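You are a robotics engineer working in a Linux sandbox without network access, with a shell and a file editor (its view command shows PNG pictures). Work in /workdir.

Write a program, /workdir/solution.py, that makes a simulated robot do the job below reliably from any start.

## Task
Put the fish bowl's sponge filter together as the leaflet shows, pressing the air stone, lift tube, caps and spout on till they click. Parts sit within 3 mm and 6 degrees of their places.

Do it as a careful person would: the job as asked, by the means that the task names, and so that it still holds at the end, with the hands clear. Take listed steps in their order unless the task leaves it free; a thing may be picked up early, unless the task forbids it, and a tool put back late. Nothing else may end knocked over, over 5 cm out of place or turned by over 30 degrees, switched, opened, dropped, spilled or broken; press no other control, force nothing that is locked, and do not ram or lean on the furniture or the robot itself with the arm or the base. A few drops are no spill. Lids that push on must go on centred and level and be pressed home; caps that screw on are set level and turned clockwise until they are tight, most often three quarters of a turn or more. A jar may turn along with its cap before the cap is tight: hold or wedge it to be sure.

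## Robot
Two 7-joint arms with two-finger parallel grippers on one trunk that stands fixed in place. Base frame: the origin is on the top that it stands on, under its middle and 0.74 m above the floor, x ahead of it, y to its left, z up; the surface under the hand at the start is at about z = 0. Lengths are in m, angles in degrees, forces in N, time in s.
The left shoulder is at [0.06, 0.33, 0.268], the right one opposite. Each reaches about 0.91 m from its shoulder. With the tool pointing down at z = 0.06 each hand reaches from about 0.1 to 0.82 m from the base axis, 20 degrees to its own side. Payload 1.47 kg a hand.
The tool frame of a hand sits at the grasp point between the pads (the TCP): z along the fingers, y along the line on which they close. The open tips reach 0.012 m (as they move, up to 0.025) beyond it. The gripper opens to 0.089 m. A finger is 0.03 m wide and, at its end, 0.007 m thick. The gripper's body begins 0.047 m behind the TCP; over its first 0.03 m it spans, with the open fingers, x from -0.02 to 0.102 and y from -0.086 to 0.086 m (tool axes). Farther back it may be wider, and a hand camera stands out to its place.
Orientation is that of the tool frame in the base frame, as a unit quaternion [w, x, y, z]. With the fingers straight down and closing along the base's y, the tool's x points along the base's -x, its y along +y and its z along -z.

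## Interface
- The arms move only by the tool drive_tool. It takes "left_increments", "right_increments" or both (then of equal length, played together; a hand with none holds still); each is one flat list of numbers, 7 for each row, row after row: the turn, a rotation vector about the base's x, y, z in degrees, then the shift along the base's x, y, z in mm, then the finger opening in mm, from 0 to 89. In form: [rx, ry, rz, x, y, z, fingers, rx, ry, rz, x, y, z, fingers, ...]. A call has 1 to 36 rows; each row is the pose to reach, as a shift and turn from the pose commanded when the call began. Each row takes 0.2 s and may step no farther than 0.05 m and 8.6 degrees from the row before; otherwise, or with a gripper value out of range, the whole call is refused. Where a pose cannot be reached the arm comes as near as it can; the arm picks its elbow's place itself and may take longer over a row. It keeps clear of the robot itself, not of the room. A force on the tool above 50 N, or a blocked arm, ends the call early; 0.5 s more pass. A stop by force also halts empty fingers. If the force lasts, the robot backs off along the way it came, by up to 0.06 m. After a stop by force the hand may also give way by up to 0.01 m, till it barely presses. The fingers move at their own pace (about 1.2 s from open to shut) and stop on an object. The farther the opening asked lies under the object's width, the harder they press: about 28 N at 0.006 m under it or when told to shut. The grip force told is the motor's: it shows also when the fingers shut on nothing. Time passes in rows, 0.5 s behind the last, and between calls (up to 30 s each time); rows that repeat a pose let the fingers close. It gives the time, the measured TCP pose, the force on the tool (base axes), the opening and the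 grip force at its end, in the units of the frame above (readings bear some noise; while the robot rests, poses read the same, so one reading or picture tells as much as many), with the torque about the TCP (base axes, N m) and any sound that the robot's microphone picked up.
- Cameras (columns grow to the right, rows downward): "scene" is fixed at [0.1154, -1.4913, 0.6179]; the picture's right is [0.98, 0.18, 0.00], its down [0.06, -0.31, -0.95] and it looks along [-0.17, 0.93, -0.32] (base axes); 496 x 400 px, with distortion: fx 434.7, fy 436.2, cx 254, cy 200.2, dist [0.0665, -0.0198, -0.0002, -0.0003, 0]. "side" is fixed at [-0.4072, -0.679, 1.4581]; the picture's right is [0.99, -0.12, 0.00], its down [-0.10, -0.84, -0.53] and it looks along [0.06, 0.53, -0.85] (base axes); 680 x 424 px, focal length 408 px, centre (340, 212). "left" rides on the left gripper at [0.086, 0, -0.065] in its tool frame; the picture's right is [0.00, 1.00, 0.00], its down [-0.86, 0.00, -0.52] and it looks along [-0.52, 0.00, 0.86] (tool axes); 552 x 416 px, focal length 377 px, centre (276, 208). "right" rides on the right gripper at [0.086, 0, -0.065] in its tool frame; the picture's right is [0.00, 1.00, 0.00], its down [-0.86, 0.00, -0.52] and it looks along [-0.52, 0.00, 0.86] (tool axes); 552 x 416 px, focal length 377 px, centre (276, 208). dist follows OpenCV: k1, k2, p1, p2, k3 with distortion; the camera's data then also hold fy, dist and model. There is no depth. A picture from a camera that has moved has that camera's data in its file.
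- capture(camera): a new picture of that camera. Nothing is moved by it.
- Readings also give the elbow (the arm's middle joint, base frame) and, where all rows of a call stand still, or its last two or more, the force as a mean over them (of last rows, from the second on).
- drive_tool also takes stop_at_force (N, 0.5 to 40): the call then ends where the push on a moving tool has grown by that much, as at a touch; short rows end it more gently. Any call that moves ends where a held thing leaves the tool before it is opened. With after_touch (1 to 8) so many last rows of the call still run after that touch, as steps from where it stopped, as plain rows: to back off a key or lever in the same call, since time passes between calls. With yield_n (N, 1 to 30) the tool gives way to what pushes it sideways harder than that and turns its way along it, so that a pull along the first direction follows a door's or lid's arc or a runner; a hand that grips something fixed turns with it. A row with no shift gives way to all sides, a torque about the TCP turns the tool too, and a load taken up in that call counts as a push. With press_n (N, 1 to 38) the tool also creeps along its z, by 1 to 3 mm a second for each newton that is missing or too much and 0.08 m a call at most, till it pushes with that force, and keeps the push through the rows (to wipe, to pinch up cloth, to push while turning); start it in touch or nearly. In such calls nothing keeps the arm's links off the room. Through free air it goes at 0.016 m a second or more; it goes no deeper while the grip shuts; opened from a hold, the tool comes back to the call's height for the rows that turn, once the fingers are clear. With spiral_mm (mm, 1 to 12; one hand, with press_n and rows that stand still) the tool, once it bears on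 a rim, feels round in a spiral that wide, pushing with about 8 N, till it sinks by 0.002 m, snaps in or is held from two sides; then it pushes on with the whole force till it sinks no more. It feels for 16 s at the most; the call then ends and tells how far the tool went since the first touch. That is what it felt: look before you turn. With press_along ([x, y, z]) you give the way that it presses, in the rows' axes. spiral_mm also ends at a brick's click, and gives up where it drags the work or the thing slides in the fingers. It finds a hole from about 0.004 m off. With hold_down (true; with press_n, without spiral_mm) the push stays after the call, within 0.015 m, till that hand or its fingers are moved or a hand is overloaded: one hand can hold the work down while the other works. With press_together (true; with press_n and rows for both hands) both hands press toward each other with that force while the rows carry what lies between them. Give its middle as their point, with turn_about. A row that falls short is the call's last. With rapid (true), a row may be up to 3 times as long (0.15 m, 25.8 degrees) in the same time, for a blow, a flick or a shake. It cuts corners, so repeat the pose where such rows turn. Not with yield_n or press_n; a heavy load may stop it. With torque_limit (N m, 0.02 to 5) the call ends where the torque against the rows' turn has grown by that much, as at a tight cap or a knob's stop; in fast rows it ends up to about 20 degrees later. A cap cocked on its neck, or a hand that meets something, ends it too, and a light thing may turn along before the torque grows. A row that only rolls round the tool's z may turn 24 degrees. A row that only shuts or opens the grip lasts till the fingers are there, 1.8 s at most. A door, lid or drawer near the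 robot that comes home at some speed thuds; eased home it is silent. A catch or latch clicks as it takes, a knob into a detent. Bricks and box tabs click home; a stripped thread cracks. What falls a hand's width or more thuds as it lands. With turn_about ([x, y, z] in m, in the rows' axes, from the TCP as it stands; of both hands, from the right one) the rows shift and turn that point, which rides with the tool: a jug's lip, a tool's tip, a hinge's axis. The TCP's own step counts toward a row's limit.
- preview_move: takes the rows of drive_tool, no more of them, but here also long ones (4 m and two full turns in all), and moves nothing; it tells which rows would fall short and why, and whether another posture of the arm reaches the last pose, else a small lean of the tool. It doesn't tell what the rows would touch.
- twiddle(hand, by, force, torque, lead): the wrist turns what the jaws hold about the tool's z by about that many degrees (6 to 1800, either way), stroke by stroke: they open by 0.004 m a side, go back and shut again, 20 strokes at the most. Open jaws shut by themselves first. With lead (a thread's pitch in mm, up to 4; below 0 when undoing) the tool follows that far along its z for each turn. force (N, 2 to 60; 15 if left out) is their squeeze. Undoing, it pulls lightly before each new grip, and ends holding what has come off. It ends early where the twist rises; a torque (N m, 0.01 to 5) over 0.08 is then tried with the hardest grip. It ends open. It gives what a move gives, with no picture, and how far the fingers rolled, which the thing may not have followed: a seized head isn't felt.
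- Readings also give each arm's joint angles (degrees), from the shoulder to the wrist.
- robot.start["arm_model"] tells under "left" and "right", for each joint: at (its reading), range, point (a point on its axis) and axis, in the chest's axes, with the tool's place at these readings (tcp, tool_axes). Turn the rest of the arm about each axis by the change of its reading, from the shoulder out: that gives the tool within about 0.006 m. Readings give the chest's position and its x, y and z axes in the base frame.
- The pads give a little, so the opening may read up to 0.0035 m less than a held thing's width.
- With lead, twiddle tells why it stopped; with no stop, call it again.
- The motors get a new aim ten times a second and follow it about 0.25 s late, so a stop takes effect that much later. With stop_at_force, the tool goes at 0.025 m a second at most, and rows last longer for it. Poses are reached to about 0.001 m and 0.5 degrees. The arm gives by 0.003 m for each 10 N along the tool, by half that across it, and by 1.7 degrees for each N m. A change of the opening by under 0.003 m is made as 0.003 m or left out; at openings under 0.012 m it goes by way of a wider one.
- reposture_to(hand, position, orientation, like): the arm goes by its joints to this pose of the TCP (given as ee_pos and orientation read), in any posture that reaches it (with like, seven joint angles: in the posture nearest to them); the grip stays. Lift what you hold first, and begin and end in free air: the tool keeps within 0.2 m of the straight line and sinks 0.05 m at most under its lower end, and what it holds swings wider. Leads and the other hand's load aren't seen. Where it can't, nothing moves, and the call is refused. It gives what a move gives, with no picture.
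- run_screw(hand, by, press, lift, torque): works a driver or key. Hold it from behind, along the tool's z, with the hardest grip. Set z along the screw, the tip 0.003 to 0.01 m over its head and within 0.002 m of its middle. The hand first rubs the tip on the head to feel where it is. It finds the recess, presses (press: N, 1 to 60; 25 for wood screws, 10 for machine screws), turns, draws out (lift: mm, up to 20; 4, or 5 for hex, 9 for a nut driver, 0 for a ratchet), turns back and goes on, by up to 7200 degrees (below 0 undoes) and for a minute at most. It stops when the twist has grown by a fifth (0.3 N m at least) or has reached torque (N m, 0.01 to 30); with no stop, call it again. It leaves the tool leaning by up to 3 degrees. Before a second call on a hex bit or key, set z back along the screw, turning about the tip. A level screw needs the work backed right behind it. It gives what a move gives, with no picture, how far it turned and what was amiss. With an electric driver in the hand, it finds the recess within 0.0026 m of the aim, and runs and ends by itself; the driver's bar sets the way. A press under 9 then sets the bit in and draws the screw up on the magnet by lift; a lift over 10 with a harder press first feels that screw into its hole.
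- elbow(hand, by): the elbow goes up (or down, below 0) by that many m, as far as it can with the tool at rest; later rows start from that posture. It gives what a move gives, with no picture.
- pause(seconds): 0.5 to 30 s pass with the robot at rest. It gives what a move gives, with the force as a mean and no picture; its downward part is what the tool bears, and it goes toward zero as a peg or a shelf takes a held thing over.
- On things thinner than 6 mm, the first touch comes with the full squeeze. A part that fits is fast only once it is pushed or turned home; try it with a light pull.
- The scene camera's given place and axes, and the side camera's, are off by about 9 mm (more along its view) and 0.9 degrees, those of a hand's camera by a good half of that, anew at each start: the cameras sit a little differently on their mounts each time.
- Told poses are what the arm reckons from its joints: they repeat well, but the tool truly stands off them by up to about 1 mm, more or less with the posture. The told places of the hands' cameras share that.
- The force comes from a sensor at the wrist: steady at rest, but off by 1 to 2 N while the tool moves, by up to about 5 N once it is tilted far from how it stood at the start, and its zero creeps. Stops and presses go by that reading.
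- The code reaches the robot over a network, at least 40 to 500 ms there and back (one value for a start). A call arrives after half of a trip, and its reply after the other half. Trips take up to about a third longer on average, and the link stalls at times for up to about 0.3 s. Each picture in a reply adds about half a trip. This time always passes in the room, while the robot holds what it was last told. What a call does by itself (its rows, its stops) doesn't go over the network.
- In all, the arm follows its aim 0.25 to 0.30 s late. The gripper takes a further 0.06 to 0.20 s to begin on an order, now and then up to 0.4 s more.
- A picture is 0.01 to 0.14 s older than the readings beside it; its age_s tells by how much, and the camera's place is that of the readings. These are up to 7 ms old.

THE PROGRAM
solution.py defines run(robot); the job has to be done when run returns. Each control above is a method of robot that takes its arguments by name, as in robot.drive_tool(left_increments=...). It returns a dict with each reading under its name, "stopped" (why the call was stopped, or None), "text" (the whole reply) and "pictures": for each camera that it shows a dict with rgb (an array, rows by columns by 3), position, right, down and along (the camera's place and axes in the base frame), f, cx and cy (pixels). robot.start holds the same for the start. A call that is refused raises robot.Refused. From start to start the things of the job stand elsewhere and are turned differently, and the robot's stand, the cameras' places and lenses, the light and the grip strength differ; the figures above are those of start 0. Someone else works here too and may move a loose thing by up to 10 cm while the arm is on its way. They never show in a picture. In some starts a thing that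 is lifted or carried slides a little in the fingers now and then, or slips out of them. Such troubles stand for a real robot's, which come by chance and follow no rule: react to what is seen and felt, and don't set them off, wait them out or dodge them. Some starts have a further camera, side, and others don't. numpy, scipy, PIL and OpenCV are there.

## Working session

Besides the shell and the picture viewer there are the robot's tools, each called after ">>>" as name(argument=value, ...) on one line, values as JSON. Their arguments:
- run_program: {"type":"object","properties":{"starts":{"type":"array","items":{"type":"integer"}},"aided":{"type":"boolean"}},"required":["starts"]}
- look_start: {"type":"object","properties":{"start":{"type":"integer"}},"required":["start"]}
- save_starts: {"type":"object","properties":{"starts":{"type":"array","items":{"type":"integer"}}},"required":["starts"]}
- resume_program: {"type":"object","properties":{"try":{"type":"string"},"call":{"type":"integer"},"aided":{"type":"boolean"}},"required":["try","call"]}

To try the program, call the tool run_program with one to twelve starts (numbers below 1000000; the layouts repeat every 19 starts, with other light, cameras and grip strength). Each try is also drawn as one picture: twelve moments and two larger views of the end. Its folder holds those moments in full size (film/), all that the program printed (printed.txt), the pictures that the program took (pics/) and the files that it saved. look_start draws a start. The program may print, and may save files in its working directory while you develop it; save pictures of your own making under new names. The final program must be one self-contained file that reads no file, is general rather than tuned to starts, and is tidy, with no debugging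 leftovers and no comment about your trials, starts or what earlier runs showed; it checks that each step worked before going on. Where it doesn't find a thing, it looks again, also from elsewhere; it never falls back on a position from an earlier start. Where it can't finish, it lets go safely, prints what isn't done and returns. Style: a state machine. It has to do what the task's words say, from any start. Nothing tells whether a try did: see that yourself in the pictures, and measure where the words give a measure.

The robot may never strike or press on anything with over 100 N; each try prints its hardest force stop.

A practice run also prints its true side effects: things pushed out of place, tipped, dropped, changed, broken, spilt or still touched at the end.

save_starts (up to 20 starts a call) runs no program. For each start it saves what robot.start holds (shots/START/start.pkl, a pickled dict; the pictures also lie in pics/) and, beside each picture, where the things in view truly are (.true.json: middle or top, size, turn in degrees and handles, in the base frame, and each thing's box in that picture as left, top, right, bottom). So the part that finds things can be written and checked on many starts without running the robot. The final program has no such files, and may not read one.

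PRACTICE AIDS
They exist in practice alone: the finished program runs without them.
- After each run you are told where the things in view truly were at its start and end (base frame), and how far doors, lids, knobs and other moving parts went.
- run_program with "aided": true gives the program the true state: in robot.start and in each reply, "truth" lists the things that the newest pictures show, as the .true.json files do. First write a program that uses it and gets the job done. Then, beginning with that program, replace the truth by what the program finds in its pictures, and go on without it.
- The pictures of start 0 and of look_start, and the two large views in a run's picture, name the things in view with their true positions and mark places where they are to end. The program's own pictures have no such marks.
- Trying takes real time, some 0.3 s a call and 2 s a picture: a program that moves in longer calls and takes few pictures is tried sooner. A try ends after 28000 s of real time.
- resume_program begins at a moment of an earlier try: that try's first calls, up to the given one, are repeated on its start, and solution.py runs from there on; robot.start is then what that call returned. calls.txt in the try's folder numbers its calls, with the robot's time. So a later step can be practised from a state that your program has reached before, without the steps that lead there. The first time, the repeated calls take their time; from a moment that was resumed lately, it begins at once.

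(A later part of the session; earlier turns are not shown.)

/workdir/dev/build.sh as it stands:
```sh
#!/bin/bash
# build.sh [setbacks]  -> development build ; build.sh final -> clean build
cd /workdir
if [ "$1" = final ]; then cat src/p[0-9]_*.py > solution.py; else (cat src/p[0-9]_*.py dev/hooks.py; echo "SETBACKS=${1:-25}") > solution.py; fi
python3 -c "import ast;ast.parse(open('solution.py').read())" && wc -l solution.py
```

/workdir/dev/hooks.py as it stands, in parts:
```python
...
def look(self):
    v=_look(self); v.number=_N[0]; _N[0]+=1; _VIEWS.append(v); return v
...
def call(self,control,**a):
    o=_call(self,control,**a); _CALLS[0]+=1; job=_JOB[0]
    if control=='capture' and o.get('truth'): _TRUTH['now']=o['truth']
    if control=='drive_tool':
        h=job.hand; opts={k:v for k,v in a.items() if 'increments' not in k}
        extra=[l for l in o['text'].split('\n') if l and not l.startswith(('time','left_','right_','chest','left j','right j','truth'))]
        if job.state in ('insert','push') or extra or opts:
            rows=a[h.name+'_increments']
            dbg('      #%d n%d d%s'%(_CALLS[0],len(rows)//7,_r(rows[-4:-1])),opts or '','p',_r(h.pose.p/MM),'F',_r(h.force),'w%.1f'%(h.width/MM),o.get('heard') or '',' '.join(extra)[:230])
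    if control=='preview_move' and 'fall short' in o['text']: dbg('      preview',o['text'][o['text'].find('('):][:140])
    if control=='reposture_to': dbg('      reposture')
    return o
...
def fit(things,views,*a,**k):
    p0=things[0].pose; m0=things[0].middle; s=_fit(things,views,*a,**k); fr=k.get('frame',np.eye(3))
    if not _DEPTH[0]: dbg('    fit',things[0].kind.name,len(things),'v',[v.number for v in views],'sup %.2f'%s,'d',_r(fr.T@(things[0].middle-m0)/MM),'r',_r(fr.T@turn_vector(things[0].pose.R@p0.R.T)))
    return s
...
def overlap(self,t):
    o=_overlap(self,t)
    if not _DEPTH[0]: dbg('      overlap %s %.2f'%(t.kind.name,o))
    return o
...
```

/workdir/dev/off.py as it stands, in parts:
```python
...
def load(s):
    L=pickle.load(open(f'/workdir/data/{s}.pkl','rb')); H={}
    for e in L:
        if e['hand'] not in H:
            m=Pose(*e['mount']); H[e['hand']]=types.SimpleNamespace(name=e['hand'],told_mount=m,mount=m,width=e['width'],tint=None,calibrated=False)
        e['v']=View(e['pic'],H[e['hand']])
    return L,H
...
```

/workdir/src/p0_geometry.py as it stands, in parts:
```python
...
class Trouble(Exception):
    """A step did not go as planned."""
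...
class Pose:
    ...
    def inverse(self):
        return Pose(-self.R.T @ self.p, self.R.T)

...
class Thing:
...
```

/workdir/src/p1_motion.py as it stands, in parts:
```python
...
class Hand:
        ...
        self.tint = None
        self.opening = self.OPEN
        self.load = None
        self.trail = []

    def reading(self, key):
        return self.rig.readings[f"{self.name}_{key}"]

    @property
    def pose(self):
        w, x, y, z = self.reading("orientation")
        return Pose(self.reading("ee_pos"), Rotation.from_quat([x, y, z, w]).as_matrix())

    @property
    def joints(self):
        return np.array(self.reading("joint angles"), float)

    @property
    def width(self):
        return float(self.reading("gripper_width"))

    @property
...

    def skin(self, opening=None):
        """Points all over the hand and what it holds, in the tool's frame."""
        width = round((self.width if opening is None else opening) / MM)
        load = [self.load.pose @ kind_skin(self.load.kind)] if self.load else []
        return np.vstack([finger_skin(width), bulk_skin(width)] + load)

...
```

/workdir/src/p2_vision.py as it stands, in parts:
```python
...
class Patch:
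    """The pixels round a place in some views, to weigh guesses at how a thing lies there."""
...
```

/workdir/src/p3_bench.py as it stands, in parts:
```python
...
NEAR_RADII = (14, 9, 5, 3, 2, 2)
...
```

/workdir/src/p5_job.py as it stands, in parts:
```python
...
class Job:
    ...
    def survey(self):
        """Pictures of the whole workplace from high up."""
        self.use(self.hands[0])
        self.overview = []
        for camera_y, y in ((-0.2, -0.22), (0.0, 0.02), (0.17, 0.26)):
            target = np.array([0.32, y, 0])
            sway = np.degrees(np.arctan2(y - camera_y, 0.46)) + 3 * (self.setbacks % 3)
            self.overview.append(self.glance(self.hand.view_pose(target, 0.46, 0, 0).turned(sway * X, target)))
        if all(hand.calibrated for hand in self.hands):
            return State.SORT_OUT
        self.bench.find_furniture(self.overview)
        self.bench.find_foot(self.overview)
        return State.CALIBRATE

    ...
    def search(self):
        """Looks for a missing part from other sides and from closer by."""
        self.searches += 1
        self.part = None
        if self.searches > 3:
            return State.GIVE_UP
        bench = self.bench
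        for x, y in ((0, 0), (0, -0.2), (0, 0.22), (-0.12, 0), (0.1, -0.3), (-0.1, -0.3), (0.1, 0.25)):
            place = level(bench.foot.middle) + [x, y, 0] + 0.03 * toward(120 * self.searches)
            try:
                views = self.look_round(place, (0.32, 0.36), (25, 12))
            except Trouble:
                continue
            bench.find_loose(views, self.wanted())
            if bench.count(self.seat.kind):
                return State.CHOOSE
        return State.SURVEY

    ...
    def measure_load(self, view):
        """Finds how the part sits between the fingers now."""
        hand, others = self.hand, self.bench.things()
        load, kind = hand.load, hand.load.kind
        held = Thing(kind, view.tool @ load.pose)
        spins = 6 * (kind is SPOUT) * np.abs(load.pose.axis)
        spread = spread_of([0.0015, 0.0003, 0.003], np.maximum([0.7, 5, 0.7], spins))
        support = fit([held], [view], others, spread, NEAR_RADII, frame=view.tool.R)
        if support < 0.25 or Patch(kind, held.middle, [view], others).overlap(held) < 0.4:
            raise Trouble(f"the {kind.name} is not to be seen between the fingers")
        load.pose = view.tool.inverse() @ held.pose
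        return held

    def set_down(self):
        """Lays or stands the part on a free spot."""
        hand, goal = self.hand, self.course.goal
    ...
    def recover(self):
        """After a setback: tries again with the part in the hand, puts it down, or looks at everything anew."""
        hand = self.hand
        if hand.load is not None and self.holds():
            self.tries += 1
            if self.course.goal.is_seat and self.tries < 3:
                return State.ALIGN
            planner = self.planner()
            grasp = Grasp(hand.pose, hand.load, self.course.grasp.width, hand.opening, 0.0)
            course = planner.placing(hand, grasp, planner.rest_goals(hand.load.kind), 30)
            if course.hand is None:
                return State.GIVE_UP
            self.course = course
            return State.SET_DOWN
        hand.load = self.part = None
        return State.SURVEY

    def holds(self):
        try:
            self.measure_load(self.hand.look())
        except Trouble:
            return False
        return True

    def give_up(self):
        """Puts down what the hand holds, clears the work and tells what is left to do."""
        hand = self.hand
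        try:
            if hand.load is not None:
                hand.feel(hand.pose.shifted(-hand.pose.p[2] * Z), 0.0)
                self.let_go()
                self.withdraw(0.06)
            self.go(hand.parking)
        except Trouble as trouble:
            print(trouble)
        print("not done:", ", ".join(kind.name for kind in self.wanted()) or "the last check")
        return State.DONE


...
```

```bash
cd /workdir && cut -c1-260 runs/018_start1/log.txt | head -150
```

```text
SURVEY  [t 0 call 0 pic 0 left] 
      reposture
    fit board 1 v [0, 1, 2] sup 0.50 d [0.2, -0.2, 0.0] r [-0.0, -0.0, -0.0]
CALIBRATE  [t 28 call 16 pic 3 right] 
    fit foot 1 v [3, 4, 5, 6] sup 0.78 d [3.0, -1.3, -0.0] r [0.0, -0.0, 0.3]
    fit foot 1 v [7, 8, 9, 10] sup 0.81 d [-0.2, -0.8, -0.0] r [-0.0, 0.0, -0.0]
    fit board 1 v [0, 1, 2] sup 0.94 d [-0.7, 0.1, 0.0] r [-0.0, -0.0, 0.0]
SORT_OUT  [t 84 call 44 pic 11 left] 
    loose [('strain', [0.36, 0.08]), ('strain', [0.42, 0.08]), ('lift t', [0.42, -0.13]), ('coarse', [0.26, 0.21]), ('coarse', [0.34, 0.2]), ('fine s', [0.45, -0.19]), ('fine s', [0.24, -0.26]), ('spout', [0.27, 0.11]), ('cap', [0.31, 0.05]), ('cap', [0.27, -0
CHOOSE  [t 84 call 44 pic 11 left] 
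INSPECT  [t 84 call 44 pic 11 left] air stone
    locate air stone [232.7, 34.6, 7.5] tilt 89 worth 0.88
    fit air stone 1 v [13, 14] sup 0.97 d [0.1, -0.2, -0.4] r [-0.0, 0.5, 0.2]
    hollow 0.89
    hollow -0.07
    fit board 1 v [11, 12, 13, 14] sup 0.56 d [-1.0, -0.4, 0.0] r [-0.0, 0.0, 0.3]
    truth [([234.0, 35.0, 5.0], 90, 62.0)]
PLAN  [t 109 call 57 pic 15 left] air stone
    plan left rest[0.29, -0.16]90 cost 10.4 g2.6 w22+14 lean 5/5 yaw 151/150 fall 0 held [12.0, -0.0, 21.9] cpu 3.2
PICK  [t 109 call 57 pic 15 left] air stone
    fit air stone 1 v [15] sup 1.00 d [-1.7, 1.0, 0.2] r [0.0, -0.0, 0.0]
      overlap air stone 0.92
      #63 n14 d[-0.2, 0.2, -43.4] {'stop_at_force': 3.0} p [222.2, 40.1, 27.5] F [-0.6, 0.2, 0.9] w36.8  
SET_DOWN  [t 131 call 67 pic 16 left] air stone
    fit air stone 1 v [16] sup 0.96 d [3.4, 0.0, -1.2] r [-0.1, 1.8, -0.0]
      overlap air stone 0.91
      #73 n26 d[-0.2, -0.4, -63.7] {'stop_at_force': 3.0} p [281.0, -148.0, 36.9] F [-0.6, 1.0, 1.0] w22.4  stopped in row 24 (left hand): the force on the tool changed by as much as was asked; the commanded pose now lies on the row's line, as far along as the
    truth [([295.0, -155.0, 73.0], 90, -148.0)]
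INSPECT  [t 150 call 77 pic 17 left] air stone
    locate air stone [292.1, -155.3, 16.5] tilt 89 worth 0.81
    fit air stone 1 v [19, 20] sup 0.96 d [0.1, -0.2, -0.3] r [-1.5, 0.9, 0.4]
    hollow 0.58
    hollow -0.0
    fit board 1 v [17, 18, 19, 20] sup 0.73 d [-2.4, -0.1, 0.0] r [-0.0, 0.0, -0.3]
    truth [([294.0, -155.0, 14.0], 90, -30.0)]
PLAN  [t 174 call 91 pic 21 left] air stone
    plan left SEAT cost 4.5 g1.2 w10+14 lean 45/45 yaw 60/45 fall 0 held [-6.6, 0.0, 25.7] cpu 0.2
PICK  [t 174 call 91 pic 21 left] air stone
    fit air stone 1 v [21] sup 1.00 d [0.5, 0.7, 0.0] r [-0.0, 0.0, 0.5]
      overlap air stone 0.87
      #98 n21 d[0.3, 0.7, -47.3] {'stop_at_force': 3.0} p [299.5, -143.1, 37.6] F [0.3, -0.7, 0.3] w24.1  stopped in row 18 (left hand): the force on the tool changed by as much as was asked; the commanded pose now lies on the row's line, as far along as the t
ALIGN  [t 197 call 102 pic 22 left] air stone
    fit air stone 1 v [22] sup 1.00 d [-1.1, -0.1, 1.1] r [0.1, 2.2, -0.1]
      overlap air stone 0.33
  TROUBLE the air stone is not to be seen between the fingers
    target [377.9, -25.0, 41.0]
    truth [([379.0, -23.0, 74.0], 1, -123.0)]
RECOVER  [t 202 call 105 pic 23 left] air stone
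    fit air stone 1 v [23] sup 1.00 d [-1.0, -0.1, 1.0] r [0.1, 2.4, -0.1]
      overlap air stone 0.41
ALIGN  [t 202 call 106 pic 24 left] air stone
    fit air stone 1 v [24] sup 1.00 d [-0.5, -0.1, 0.6] r [0.1, 0.6, -0.1]
      overlap air stone 0.34
  TROUBLE the air stone is not to be seen between the fingers
    target [377.9, -25.0, 41.0]
    truth [([378.0, -25.0, 74.0], 2, -123.0)]
RECOVER  [t 205 call 109 pic 25 left] air stone
    fit air stone 1 v [25] sup 1.00 d [-0.3, -0.1, 0.5] r [0.1, 1.2, -0.1]
      overlap air stone 0.36
SURVEY  [t 205 call 110 pic 26 left] air stone
      reposture
  TROUBLE the right arm finds no way there
RECOVER  [t 228 call 118 pic 26 right] air stone
SURVEY  [t 228 call 118 pic 26 right] air stone
SORT_OUT  [t 237 call 127 pic 29 right] air stone
    fit foot 1 v [26, 27, 28] sup 0.94 d [2.7, 1.2, -0.2] r [-0.0, -0.0, -0.2]
    loose [('strain', [0.36, 0.08]), ('strain', [0.41, 0.08]), ('lift t', [0.42, -0.13]), ('coarse', [0.26, 0.21]), ('coarse', [0.34, 0.2]), ('fine s', [0.45, -0.19]), ('fine s', [0.24, -0.26]), ('spout', [0.3, 0.17]), ('cap', [0.31, 0.05]), ('cap', [0.27, -0.
CHOOSE  [t 237 call 127 pic 29 right] air stone
SEARCH  [t 237 call 127 pic 29 right] air stone
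      reposture
      #160 n34 d[148.3, -1035.8, -128.6]  p [288.3, -244.8, 210.1] F [0.0, 0.9, 0.5] w88.0 thud heard: thud
SURVEY  [t 320 call 170 pic 41 left] air stone
      reposture
SORT_OUT  [t 342 call 184 pic 44 right] air stone
    fit foot 1 v [41, 42, 43] sup 0.89 d [0.3, -0.0, -0.2] r [-0.0, -0.0, 0.3]
    loose [('strain', [0.36, 0.08]), ('strain', [0.42, 0.08]), ('lift t', [0.42, -0.13]), ('coarse', [0.26, 0.21]), ('coarse', [0.34, 0.2]), ('fine s', [0.45, -0.19]), ('fine s', [0.24, -0.26]), ('spout', [0.3, 0.17]), ('cap', [0.31, 0.05]), ('cap', [0.27, -0.
CHOOSE  [t 342 call 184 pic 44 right] air stone
SEARCH  [t 342 call 184 pic 44 right] air stone
      reposture
      reposture
      reposture
SURVEY  [t 461 call 237 pic 56 left] air stone
      reposture
SORT_OUT  [t 483 call 251 pic 59 right] air stone
    fit foot 1 v [56, 57, 58] sup 0.90 d [-0.1, 0.0, 0.1] r [-0.0, -0.0, -0.1]
    loose [('strain', [0.36, 0.08]), ('strain', [0.42, 0.08]), ('lift t', [0.42, -0.13]), ('coarse', [0.26, 0.21]), ('coarse', [0.34, 0.2]), ('fine s', [0.45, -0.19]), ('fine s', [0.24, -0.26]), ('spout', [0.3, 0.17]), ('cap', [0.31, 0.05]), ('cap', [0.27, -0.
CHOOSE  [t 483 call 251 pic 59 right] air stone
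SEARCH  [t 483 call 251 pic 59 right] air stone
      reposture
SURVEY  [t 572 call 299 pic 73 left] air stone
SORT_OUT  [t 590 call 310 pic 76 right] air stone
    fit foot 1 v [73, 74, 75] sup 0.86 d [0.2, -0.0, -0.7] r [-0.0, -0.0, -0.0]
    loose [('strain', [0.36, 0.08]), ('strain', [0.42, 0.08]), ('lift t', [0.42, -0.13]), ('coarse', [0.26, 0.21]), ('coarse', [0.34, 0.2]), ('fine s', [0.45, -0.19]), ('fine s', [0.24, -0.26]), ('spout', [0.3, 0.17]), ('cap', [0.31, 0.05]), ('cap', [0.27, -0.
CHOOSE  [t 590 call 310 pic 76 right] air stone
SEARCH  [t 590 call 310 pic 76 right] air stone
GIVE_UP  [t 590 call 310 pic 76 right] air stone
END t 600 calls 312 pics 76 setbacks 3
```

```bash
cd /workdir && cat dev/mont.py; cd runs/018_start1/ov && python3 /workdir/dev/mont.py /workdir/pics/a.png 3 1 013.jpg 015.jpg 016.jpg 019.jpg 021.jpg 022.jpg; grep -m1 "stopped in row" ../calls.txt | cut -c1-600
```

```text
import sys
from PIL import Image, ImageDraw
# mont.py out cols scale files...
out=sys.argv[1]; cols=int(sys.argv[2]); sc=float(sys.argv[3]); fs=sys.argv[4:]
ims=[Image.open(f).convert('RGB') for f in fs]
ims=[i.resize((int(i.size[0]*sc),int(i.size[1]*sc)),Image.LANCZOS) for i in ims]
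W=max(i.size[0] for i in ims);H=max(i.size[1] for i in ims)
M=Image.new('RGB',(W*cols,H*((len(ims)+cols-1)//cols)))
for k,i in enumerate(ims):
    ImageDraw.Draw(i).text((3,3),'/'.join(fs[k].split('/')[-3:]).replace('/pics',''),fill=(255,255,0))
    M.paste(i,((k%cols)*W,(k//cols)*H))
M.save(out)
```

View /workdir/pics/a.png

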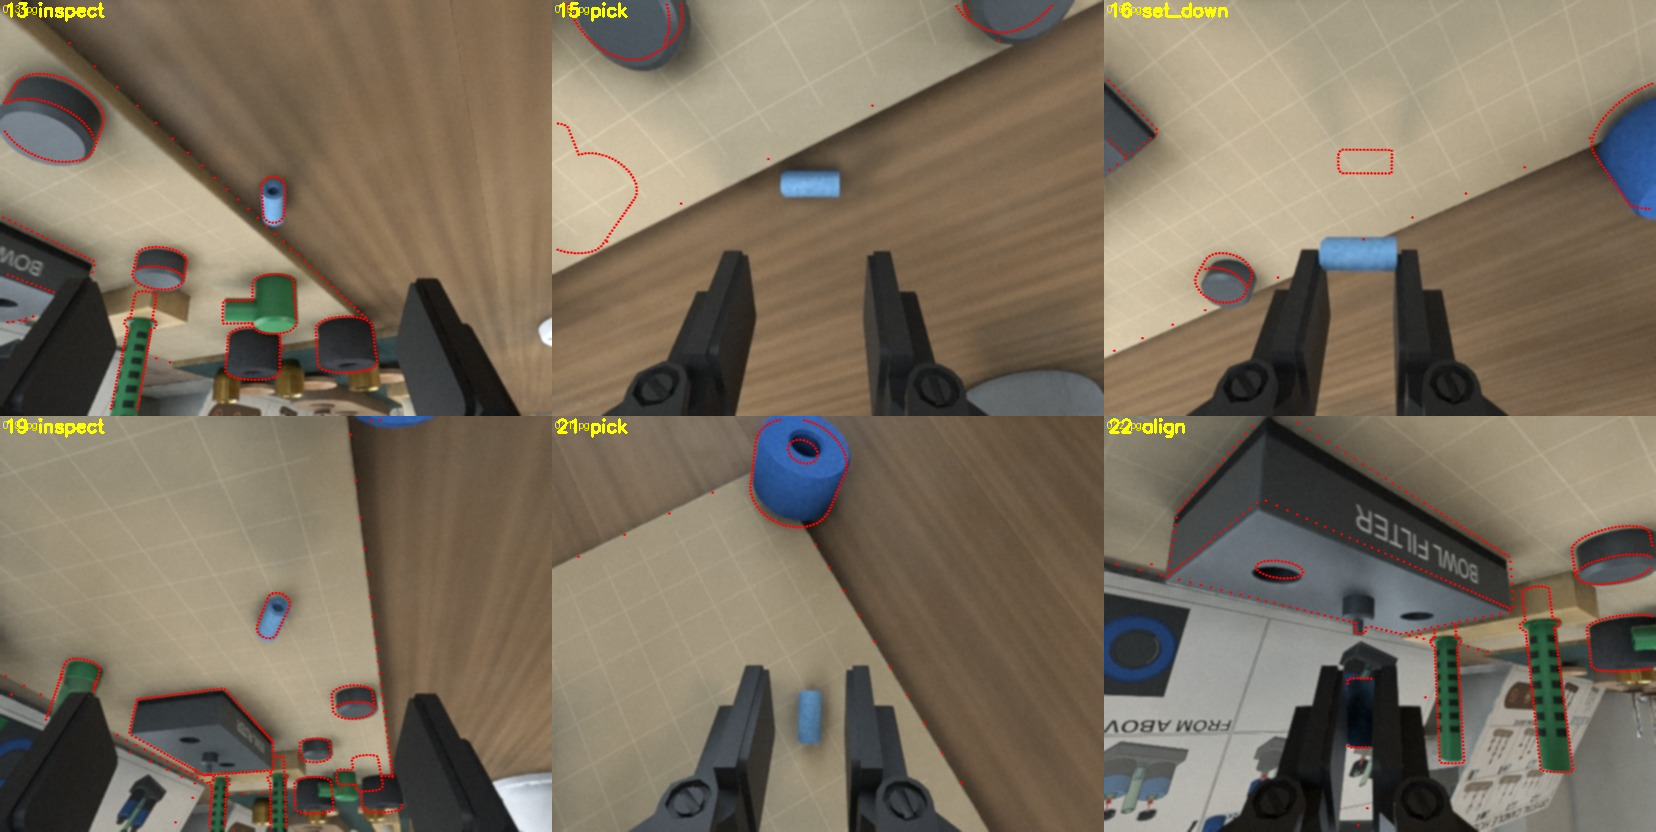

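```bash
cd /workdir && sed -n '108,122p' runs/018_start1/calls.txt | cut -c1-330; sed -n 73p runs/018_start1/calls.txt | cut -c1-1200
```

```text
108 205.1 s drive_tool
109 205.4 s capture
110 205.9 s capture
111 206.4 s preview_move
112 212.3 s drive_tool
113 215.0 s drive_tool
114 215.3 s preview_move
115 221.4 s drive_tool
116 221.8 s preview_move
117 225.3 s drive_tool
118 227.7 s reposture_to
119 228.1 s preview_move
120 230.5 s drive_tool
121 230.8 s capture
122 231.3 s preview_move
73 142.8 s drive_tool
```

```bash
cd /workdir && python3 - <<'E'
p='src/p5_job.py'; s=open(p).read()
s=s.replace('''        support = fit([held], [view], others, spread, NEAR_RADII, frame=view.tool.R)
        if support < 0.25 or Patch(kind, held.middle, [view], others).overlap(held) < 0.4:
            raise Trouble(f"the {kind.name} is not to be seen between the fingers")
        load.pose = view.tool.inverse() @ held.pose
        return held
''','''        support = fit([held], [view], others, spread, NEAR_RADII, frame=view.tool.R)
        if not hand.is_propped and Patch(kind, held.middle, [view], others).overlap(held) < 0.4:
            hand.load = None
            raise Trouble(f"the {kind.name} is no longer between the fingers")
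        if support > 0.4:
            load.pose = view.tool.inverse() @ held.pose
        return Thing(kind, view.tool @ load.pose)
''')
s=s.replace('''            target = np.array([0.32, y, 0])
            sway = np.degrees(np.arctan2(y - camera_y, 0.46)) + 3 * (self.setbacks % 3)
''','''            target = np.array([0.32 + 0.015 * (self.setbacks % 3), y, 0])
            sway = np.degrees(np.arctan2(y - camera_y, 0.46))
''')
s=s.replace('''        if hand.load is not None and self.holds():
''','''        if hand.load is not None:
            self.measure_load(hand.look())
''')
a=s.index('    def holds(self)'); b=s.index('    def give_up')
s=s[:a]+s[b:]
s=s.replace("        hand.load = self.part = None\n","        self.part = None\n")
open(p,'w').write(s)
p='src/p1_motion.py'; s=open(p).read()
s=s.replace('''    def skin(self, opening=None):''','''    @property
    def is_propped(self):
        """Whether something keeps the fingers wider than they were asked to be."""
        return self.width > self.opening + 0.0025

    def skin(self, opening=None):''')
open(p,'w').write(s)
p='dev/hooks.py'; s=open(p).read()
s=s.replace("' '.join(extra)[:230])","' '.join(extra).replace('the force on the tool changed by as much as was asked; the commanded pose now lies on the row\\'s line, as far along as the','FORCE')[:150])")
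s=s.replace("if job.state in ('insert','push') or extra or opts:","if job.state in ('insert','push') or extra or opts or (job.state=='pick' and len(a[h.name+'_increments'])==21):")
open(p,'w').write(s)
E
dev/build.sh 3
```

```text
2059 solution.py
```

>>> run_program(starts=[1], aided=true)

```text
start 1: the program ran to its end; ended at 663 s after 355 calls; force stops 0; side effects: none; picture: runs/019_start1/film.png
truly, at the start (base frame, m): strainer tube middle [0.415, 0.08, 0.055], turned -90.0 degrees; coarse filter sponge middle [0.342, 0.195, 0.025], turned 54.0 degrees; fine filter sponge middle [0.447, -0.189, 0.025], turned -9.0 degrees; strainer tube middle [0.355, 0.08, 0.055], turned -90.0 degrees; coarse filter sponge middle [0.264, 0.207, 0.025], turned -128.0 degrees; fine filter sponge middle [0.239, -0.265, 0.021], turned 76.0 degrees; lift tube middle [0.415, -0.13, 0.058], turned -90.0 degrees; filter spout middle [0.278, 0.1, 0.023], turned 58.0 degrees; strainer cap middle [0.267, -0.049, 0.016], turned -71.0 degrees; strainer cap middle [0.311, 0.047, 0.016], turned 78.0 degrees; candle cup middle [0.44, 0.295, 0.026], turned -90.0 degrees; candle cup middle [0.36, 0.295, 0.026], turned -90.0 degrees; candle cup middle [0.28, 0.295, 0.026], turned -90.0 degrees; filter foot middle [0.386, -0.025, 0.028], turned -90.0 degrees; drip dish middle [0.45, 0.37, 0.016], turned -90.0 degrees; drip dish middle [0.365, 0.37, 0.016], turned -90.0 degrees
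truly, at the end (base frame, m): strainer tube middle [0.38, -0.059, 0.061], turned -13.0 degrees; coarse filter sponge middle [0.34, 0.195, 0.025], turned 54.0 degrees; fine filter sponge middle [0.447, -0.189, 0.025], turned -9.0 degrees; strainer tube middle [0.379, 0.008, 0.061], turned -12.0 degrees; coarse filter sponge middle [0.293, 0.16, 0.025], turned -121.0 degrees; fine filter sponge middle [0.239, -0.265, 0.022], turned 76.0 degrees; lift tube middle [0.38, -0.025, 0.082], turned 105.0 degrees; filter spout middle [0.278, 0.099, 0.023], turned 58.0 degrees; strainer cap middle [0.267, -0.049, 0.016], turned -71.0 degrees; strainer cap middle [0.311, 0.047, 0.016], turned 78.0 degrees; crystal ball middle [0.28, 0.78, 0.028], turned -90.0 degrees; crystal ball middle [0.36, 0.78, 0.028], turned -90.0 degrees; pink candle middle [0.27, 0.538, 0.059], turned -90.0 degrees; green candle middle [0.27, 0.493, 0.059], turned -90.0 degrees; crystal ball middle [0.44, 0.78, 0.028], turned -90.0 degrees
air stone fitted
lift tube fitted
strainer tube fitted
strainer tube fitted
pick: the grip on the coarse sponge is 39 mm wide
pick: the coarse sponge is no longer under the hand
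pick: the grip on the coarse sponge is 40 mm wide
pick: the grip on the coarse sponge is 40 mm wide
not done: coarse sponge, coarse sponge, fine sponge, fine sponge, cap, cap, spout
```

```bash
cd /workdir && awk '/^ALIGN/{f=1} f' runs/019_start1/log.txt | cut -c1-220 | head -150
```

```text
ALIGN  [t 202 call 102 pic 22 left] air stone
    fit air stone 1 v [22] sup 0.94 d [-1.6, -0.0, 0.3] r [0.1, 3.2, -0.1]
    fit foot 1 v [22] sup 0.71 d [1.8, 0.3, 1.3] r [-0.0, -0.0, 0.4]
    target [379.6, -24.8, 42.3]
    truth [([379.0, -24.0, 75.0], 1, -122.0)]
INSERT  [t 210 call 107 pic 23 left] air stone
      #108 n6 d[-0.5, 0.0, -10.3] {'stop_at_force': 3.0} p [361.2, -42.5, 77.0] F [0.0, 0.7, 0.6] w10.0  
      #109 n2 d[0.6, -0.1, -0.9]  p [362.1, -42.4, 75.7] F [0.2, 0.5, 0.7] w10.0  
      #110 n2 d[-0.3, -0.2, 0.4]  p [361.2, -42.6, 75.7] F [0.2, 0.3, 0.7] w10.0  
      #111 n11 d[0.0, 0.0, -10.0] {'stop_at_force': 3.0} p [361.5, -42.8, 67.1] F [0.3, 0.4, 0.7] w10.0  stopped in row 11 (left hand): FORCE tool got
      #112 n7 d[0.0, 0.0, -5.0] {'stop_at_force': 3.0} p [361.9, -43.4, 65.1] F [0.5, 0.7, 1.6] w10.0  stopped in row 6 (left hand): FORCE tool got
      #113 n2 d[0.0, 0.1, -1.5]  p [361.7, -43.2, 64.8] F [0.6, 0.2, 3.3] w10.0  
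      #114 n2 d[-0.2, 0.4, -1.5]  p [361.4, -42.7, 64.6] F [0.8, -0.4, 4.9] w10.0  
      #115 n2 d[-0.0, 0.0, -1.5]  p [361.5, -42.8, 64.1] F [0.1, 0.3, 8.7] w10.0  
      #116 n2 d[-0.2, 0.2, -1.5]  p [362.4, -43.1, 63.6] F [0.2, 1.0, 10.8] w10.0  
      #117 n2 d[-0.6, 0.4, -1.5]  p [362.0, -43.4, 63.1] F [0.6, 0.6, 11.8] w10.0  
      #118 n2 d[-0.4, 0.5, -1.5]  p [361.5, -43.3, 61.8] F [0.7, 0.2, 12.6] w10.0  
      #119 n2 d[-0.1, 0.4, -1.5]  p [361.3, -43.2, 60.2] F [1.6, -1.3, 13.2] w10.0  
      #120 n2 d[0.1, 0.1, -1.5]  p [361.3, -43.2, 60.1] F [1.1, -0.6, 15.1] w10.0  
      #121 n2 d[0.1, 0.2, -1.5]  p [361.3, -43.3, 60.0] F [-1.2, 0.4, 17.9] w10.0  
      #122 n2 d[1.7, -2.4, 6.9]  p [362.3, -43.4, 60.9] F [-1.2, 0.9, 7.7] w10.0  
      #123 n2 d[0.6, -0.9, 2.8]  p [362.2, -43.5, 61.4] F [-1.0, 0.2, 3.2] w10.0  
      #124 n2 d[0.1, -0.4, 1.0]  p [362.2, -43.7, 62.0] F [-0.5, 2.2, 0.4] w10.0  
      #125 n2 d[-0.1, 0.3, -0.1]  p [362.2, -43.7, 62.1] F [0.0, 1.0, 0.5] w10.0  
      #126 n3 d[0.0, 0.0, 0.0]  p [362.2, -43.8, 62.0] F [0.5, 0.5, 0.9] w19.2  
      #127 n8 d[0.6, -0.6, 43.0]  p [363.4, -44.3, 105.3] F [0.6, 0.3, 0.5] w19.2  
CHECK  [t 240 call 127 pic 23 left] air stone
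    fit foot 1 v [23] sup 0.83 d [0.5, -0.1, -0.2] r [-0.0, -0.0, 0.2]
    fit air stone 1 v [23] sup 0.94 d [-0.6, -0.1, 1.7] r [0.0, -0.2, -0.0]
      overlap air stone 0.80
    fit air stone 1 v [23] sup 0.67 d [-0.4, 0.1, -1.7] r [0.3, 0.2, -0.0]
      overlap air stone 0.69
    truth [([380.0, -25.0, 54.0], 0, -116.0)]
PUSH  [t 240 call 128 pic 24 left] air stone
      #130 n12 d[16.7, 19.3, 4.3]  p [380.3, -25.4, 109.5] F [-0.4, 0.3, 0.0] w0.0  
      #131 n2 d[-0.2, 0.4, 0.1]  p [380.3, -25.3, 109.4] F [-0.3, 0.2, 0.1] w0.0  
      #132 n2 d[-0.2, 0.3, 0.2]  p [379.8, -24.4, 110.1] F [-0.6, 0.2, 0.3] w0.0  
      #133 n14 d[0.3, -0.6, -24.3] {'stop_at_force': 3.0} p [380.0, -25.1, 89.3] F [-0.3, 0.6, 1.3] w0.0  stopped in row 13 (left hand): FORCE tool got
      #134 n2 d[0.0, 0.1, -1.5]  p [380.1, -25.2, 89.0] F [-0.4, 0.6, 2.7] w0.0  
      #135 n2 d[-0.4, 0.6, -1.5]  p [380.0, -24.9, 88.8] F [-0.3, 0.2, 4.3] w0.0  
      #136 n2 d[-0.4, 0.3, -1.5]  p [380.0, -25.4, 88.7] F [-0.3, 0.7, 7.6] w0.0  
      #137 n2 d[-0.4, 0.7, -1.5]  p [380.0, -25.3, 88.5] F [-0.5, 0.7, 9.3] w0.0  
      #138 n2 d[-0.4, 0.6, -1.5]  p [380.4, -24.5, 88.3] F [-0.2, -0.3, 10.5] w0.0  
      #139 n2 d[-0.5, 0.1, -1.5]  p [380.2, -24.8, 88.1] F [-0.8, 0.5, 13.6] w0.0  
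      #140 n2 d[-0.5, 0.3, -1.5]  p [380.0, -24.9, 88.0] F [-1.7, 1.9, 16.2] w0.0 snap heard: snap
      #141 n2 d[1.8, -1.9, 6.4]  p [379.9, -25.0, 88.4] F [0.2, 0.6, 5.9] w0.0  
      #142 n2 d[0.8, -0.7, 2.2]  p [380.0, -25.0, 88.5] F [-0.4, 1.1, 3.4] w0.0  
      #143 n2 d[0.4, -0.3, 1.2]  p [380.0, -24.9, 88.6] F [0.2, 0.5, 1.0] w0.0  
      #144 n8 d[-0.0, -0.4, 45.0]  p [380.8, -25.3, 134.3] F [-0.1, 0.4, 0.1] w0.0  
      #145 n3 d[0.0, 0.0, 0.0]  p [380.8, -25.3, 133.9] F [-0.1, 0.4, 0.1] w49.7  
CHECK  [t 267 call 145 pic 24 left] air stone
    fit foot 1 v [24] sup 0.96 d [-0.7, -1.0, -1.3] r [-0.0, 0.0, -0.7]
    fit air stone 1 v [24] sup 0.97 d [-0.2, -0.0, 0.5] r [-0.0, 1.6, -0.0]
      overlap air stone 0.87
    fit air stone 1 v [24] sup 0.97 d [-0.5, 0.0, -5.0] r [-0.0, 1.2, -0.0]
      overlap air stone 0.87
    truth [([380.0, -25.0, 52.0], 0, -116.0)]
CHOOSE  [t 267 call 146 pic 25 left] air stone
INSPECT  [t 267 call 146 pic 25 left] lift tube
    locate lift tube [412.7, -131.0, 57.7] tilt 0 worth 0.71
    fit board 1 v [25, 26] sup 0.94 d [-2.5, -0.8, -0.0] r [0.0, -0.0, 0.0]
    truth [([415.0, -130.0, 58.0], 0, -90.0)]
PLAN  [t 280 call 153 pic 27 left] lift tube
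    plan left SEAT cost 0.0 g0.0 w18+14 lean 0/0 yaw 0/-180 fall 0 held [0.0, 0.0, 44.0] cpu 0.1
PICK  [t 280 call 153 pic 27 left] lift tube
    fit lift tube 1 v [27] sup 0.68 d [0.6, 0.2, -0.3] r [-0.0, -0.0, -0.0]
      overlap lift tube 0.74
      #160 n20 d[-0.1, -0.1, -60.3] {'stop_at_force': 3.0} p [413.2, -130.8, 102.0] F [-0.1, 0.9, 0.5] w32.4  
      #163 n3 d[0.0, 0.0, 0.0]  p [413.4, -130.5, 100.9] F [-0.2, 0.5, 0.2] w18.9  
ALIGN  [t 306 call 164 pic 28 left] lift tube
    fit lift tube 1 v [28] sup 0.94 d [-0.9, 0.1, -0.7] r [-0.0, 0.0, -0.0]
    fit foot 2 v [28] sup 0.94 d [-1.9, 0.6, 0.2] r [0.0, -0.0, 0.0]
    target [377.4, -25.3, 33.0]
    truth [([378.0, -26.0, 137.0], 1, 90.0)]
INSERT  [t 317 call 170 pic 29 left] lift tube
      #171 n8 d[-0.1, -0.2, -18.4] {'stop_at_force': 3.0} p [378.4, -25.6, 160.1] F [-0.3, 0.8, 0.1] w18.9  
      #172 n2 d[0.2, 0.3, -0.1]  p [378.5, -25.7, 160.4] F [-0.1, 0.8, 0.2] w18.9  
      #173 n2 d[0.1, 0.4, -0.4]  p [378.6, -24.4, 160.2] F [-0.1, 0.6, 0.2] w18.9  
      #174 n12 d[0.0, 0.0, -10.0] {'stop_at_force': 3.0} p [378.8, -25.0, 152.9] F [0.0, 0.3, -0.3] w18.9  stopped in row 12 (left hand): FORCE tool got
      #175 n2 d[0.0, 0.0, 0.0] {'press_n': 12, 'spiral_mm': 4, 'press_along': [0, 0, -1]} p [377.2, -26.2, 124.0] F [-1.1, 0.4, 7.8] w17.9  the left tool went since the first touch: [-0.0014, -0.0005, -0.0016]
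      #176 n2 d[0.8, -1.1, 3.0]  p [377.4, -26.7, 124.2] F [-1.0, 1.2, 5.3] w17.9  
      #177 n2 d[0.5, -0.6, 2.0]  p [377.8, -26.7, 124.1] F [-1.9, 0.2, 2.4] w17.9  
      #178 n2 d[-0.0, -0.4, 0.9]  p [377.7, -26.5, 125.0] F [-1.1, 0.7, -0.3] w17.9  
      #179 n5 d[0.0, 0.0, -3.5] {'stop_at_force': 3.0} p [377.9, -27.0, 124.7] F [-1.5, 1.2, 0.5] w17.9  stopped in row 4 (left hand): FORCE tool got
      #180 n2 d[-0.2, 0.1, -1.5]  p [377.9, -27.1, 124.4] F [-1.1, 1.1, 2.2] w17.9  
      #181 n2 d[-0.1, 0.1, -1.5]  p [378.0, -27.1, 124.0] F [-1.4, 1.4, 4.4] w17.9  
      #182 n2 d[-0.6, 0.6, -1.5]  p [377.9, -26.9, 123.7] F [-1.9, 1.5, 7.2] w17.9  
      #183 n2 d[-0.7, 0.5, -1.5]  p [377.7, -27.0, 123.6] F [-1.4, 2.1, 9.0] w17.9  
      #184 n2 d[-0.5, 0.7, -1.5]  p [377.5, -26.8, 123.5] F [-1.2, 1.4, 10.3] w17.9  
      #185 n2 d[-0.4, 0.5, -1.5]  p [377.6, -27.0, 123.3] F [-0.8, 1.0, 12.7] w17.9  
      #186 n2 d[-0.4, 0.5, -1.5]  p [379.9, -26.4, 123.0] F [3.6, 1.2, 12.7] w17.9 snap heard: snap
      #187 n2 d[2.1, -1.6, 5.0]  p [380.0, -26.5, 123.3] F [1.3, 1.9, 6.1] w17.9  
      #188 n2 d[0.9, -0.6, 2.4]  p [379.8, -26.4, 123.3] F [2.3, 0.8, 2.9] w17.9  
      #189 n2 d[0.7, -0.3, 1.1]  p [379.6, -26.6, 123.4] F [1.7, 1.8, 2.4] w17.9  
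      #190 n2 d[0.5, -0.1, 0.9]  p [379.6, -26.8, 123.4] F [0.4, 1.0, 0.5] w17.9  
      #191 n3 d[0.0, 0.0, 0.0]  p [379.7, -26.9, 123.4] F [-0.1, 0.6, 0.2] w27.2  
      #192 n10 d[-0.0, -0.8, 60.0]  p [379.3, -27.4, 183.4] F [0.1, 0.8, 0.1] w27.2  
CHECK  [t 368 call 192 pic 29 left] lift tube
    fit foot 2 v [29] sup 0.99 d [-1.0, -0.3, -0.1] r [0.0, -0.0, 0.6]
    fit lift tube 1 v [29] sup 0.95 d [-0.0, -0.3, 0.9] r [0.3, -0.4, -0.0]
      overlap lift tube 0.77
    fit lift tube 1 v [29] sup 0.96 d [0.1, -0.3, -4.8] r [0.3, -0.3, 0.0]
      overlap lift tube 0.76
    fit lift tube 1 v [29] sup 0.75 d [0.2, -0.4, -1.4] r [-0.2, -4.0, 0.0]
      overlap lift tube 0.63
    fit lift tube 1 v [29] sup 0.64 d [0.0, -0.4, -4.7] r [0.3, -0.6, -0.0]
      overlap lift tube 0.60
    fit lift tube 1 v [29] sup 0.67 d [0.1, -0.5, -2.5] r [0.0, -3.6, 0.0]
      overlap lift tube 0.50
    fit lift tube 1 v [29] sup 0.61 d [-0.1, -0.5, 0.6] r [0.4, 0.1, 0.0]
      overlap lift tube 0.45
    truth [([379.0, -25.0, 82.0], 0, 104.0)]
CHOOSE  [t 368 call 193 pic 30 left] lift tube
INSPECT  [t 368 call 193 pic 30 left] strainer tube
    locate strainer tube [353.3, 79.7, 54.9] tilt 0 worth 0.82
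    fit board 1 v [30, 31] sup 0.90 d [2.0, 0.8, -0.0] r [-0.0, -0.0, 0.1]
    truth [([415.0, 80.0, 55.0], 0, -90.0), ([355.0, 80.0, 55.0], 0, -90.0)]
PLAN  [t 376 call 199 pic 32 left] strainer tube
    plan left SEAT cost 0.4 g0.0 w14+14 lean 0/0 yaw 15/91 fall 0 held [0.0, -0.0, 40.4] cpu 0.7
PICK  [t 376 call 199 pic 32 left] strainer tube
    fit strainer tube 1 v [32] sup 0.92 d [1.1, -0.1, -0.2] r [-0.0, -0.0, -0.0]
      overlap strainer tube 0.86
      #205 n20 d[0.4, -0.7, -60.3] {'stop_at_force': 3.0} p [354.4, 79.8, 94.8] F [0.1, 0.8, 0.1] w28.3  
      #206 n3 d[0.0, 0.0, 0.0]  p [354.4, 79.7, 94.9] F [0.2, 0.3, 0.9] w14.0  
ALIGN  [t 394 call 207 pic 33 left] strainer tube
    fit strainer tube 1 v [33] sup 0.84 d [-1.0, -0.1, 1.0] r [0.2, -0.0, 0.0]
    fit foot 3 v [33] sup 0.64 d [0.4, 0.2, 1.4] r [-0.0, -0.0, 0.3]
    target [376.3, 8.6, 16.3]
    truth [([415.0, 80.0, 55.0], 0, -90.0), ([376.0, 10.0, 98.0], 0, -14.0)]
INSERT  [t 401 call 212 pic 34 left] strainer tube
      #213 n7 d[0.4, 0.2, -14.9] {'stop_at_force': 3.0} p [376.5, 7.3, 126.4] F [0.0, 0.7, 0.1] w14.0  
      #214 n2 d[-0.1, 0.4, -0.1]  p [376.3, 8.1, 126.6] F [0.2, 0.8, -0.2] w14.0  
      #215 n2 d[0.1, -0.4, -0.3]  p [376.6, 7.2, 126.4] F [-0.1, 0.7, -0.2] w14.0  
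      #216 n11 d[0.0, 0.0, -10.0] {'stop_at_force': 3.0} p [376.7, 7.4, 119.1] F [-0.4, 1.4, 1.2] w14.0  stopped in row 11 (left hand): FORCE tool got
      #217 n2 d[0.0, 0.0, 0.0] {'press_n': 12, 'spiral_mm': 4, 'press_along': [0, 0, -1]} p [379.1, 7.5, 100.4] F [-0.7, 1.0, 2.6] w14.0  the left tool went since the first touch: [0.0016, 0.0008, -0.018] stopped in row 
      #218 n2 d[0.3, -0.3, 1.1]  p [379.1, 7.1, 100.6] F [-0.7, 2.2, 1.7] w14.0  
      #219 n2 d[0.2, -0.0, 0.8]  p [379.2, 7.3, 101.5] F [-0.2, 1.1, -0.2] w14.0  
      #220 n3 d[0.0, 0.0, -1.2] {'stop_at_force': 3.0} p [379.3, 7.4, 100.6] F [-2.4, 0.5, 0.9] w14.0  
      #221 n2 d[-0.2, -0.2, 0.4]  p [379.1, 7.4, 100.7] F [-1.3, 0.7, 0.9] w14.0  
      #222 n3 d[0.0, 0.0, 0.0]  p [379.5, 7.3, 100.8] F [0.1, 1.0, 0.2] w22.4  
      #223 n10 d[0.1, 0.0, 60.0]  p [379.5, 7.0, 161.2] F [0.1, 0.5, 0.0] w22.4  
CHECK  [t 423 call 223 pic 34 left] strainer tube
    fit foot 3 v [34] sup 0.68 d [0.6, -0.3, -0.2] r [-0.0, 0.0, -0.4]
    fit strainer tube 1 v [34] sup 0.96 d [-0.0, -0.0, -0.6] r [0.7, 0.3, 0.0]
      overlap strainer tube 0.91
    fit strainer tube 1 v [34] sup 0.57 d [-0.0, -0.0, 0.8] r [0.1, 0.4, 0.0]
      overlap strainer tube 0.66
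    fit strainer tube 1 v [34] sup 0.46 d [0.3, -0.0, -0.9] r [0.0, -0.7, -0.0]
      overlap strainer tube 0.55
    fit strainer tube 1 v [34] sup 0.44 d [-0.1, -0.0, -0.4] r [0.6, 1.6, 0.0]
```

```bash
cd /workdir && ls && ls src dev runs | head -100 && wc -l src/* && cat dev/build.sh
```

```text
data
dev
pics
runs
shots
showtruth.py
solution.py
src
start0
dev:
base0.py
build.sh
collect.py
colors.py
d1.npy
hooks.py
m1.py
m2.py
m3.py
m4.py
measure.py
mkbench.py
mont.py
off.py
p1.py
short.py
showlog.py
t1.py
v1.py
v2.py
v3.py
v4.py
v5.py
v6.py

runs:
002_start1
003_start1
004_start1
005_start1
006_start1
007_start1
008_start1
009_start1
010_start1
011_start0
012_start0
012_start7
013_start7
014_start15
014_start7
015_start15
015_start4
015_start6
015_start7
016_start4
017_start1
017_start10
017_start12
017_start13
017_start14
017_start16
017_start17
017_start2
017_start3
017_start5
017_start8
017_start9
018_start1
019_start1

src:
p0_geometry.py
p1_motion.py
p2_vision.py
p3_bench.py
p4_plan.py
p5_job.py
  373 src/p0_geometry.py
  348 src/p1_motion.py
  326 src/p2_vision.py
  189 src/p3_bench.py
  255 src/p4_plan.py
  485 src/p5_job.py
 1976 total
#!/bin/bash
# build.sh [setbacks]  -> development build ; build.sh final -> clean build
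cd /workdir
if [ "$1" = final ]; then cat src/p[0-9]_*.py > solution.py; else (cat src/p[0-9]_*.py dev/hooks.py; echo "SETBACKS=${1:-25}") > solution.py; fi
python3 -c "import ast;ast.parse(open('solution.py').read())" && wc -l solution.py
```

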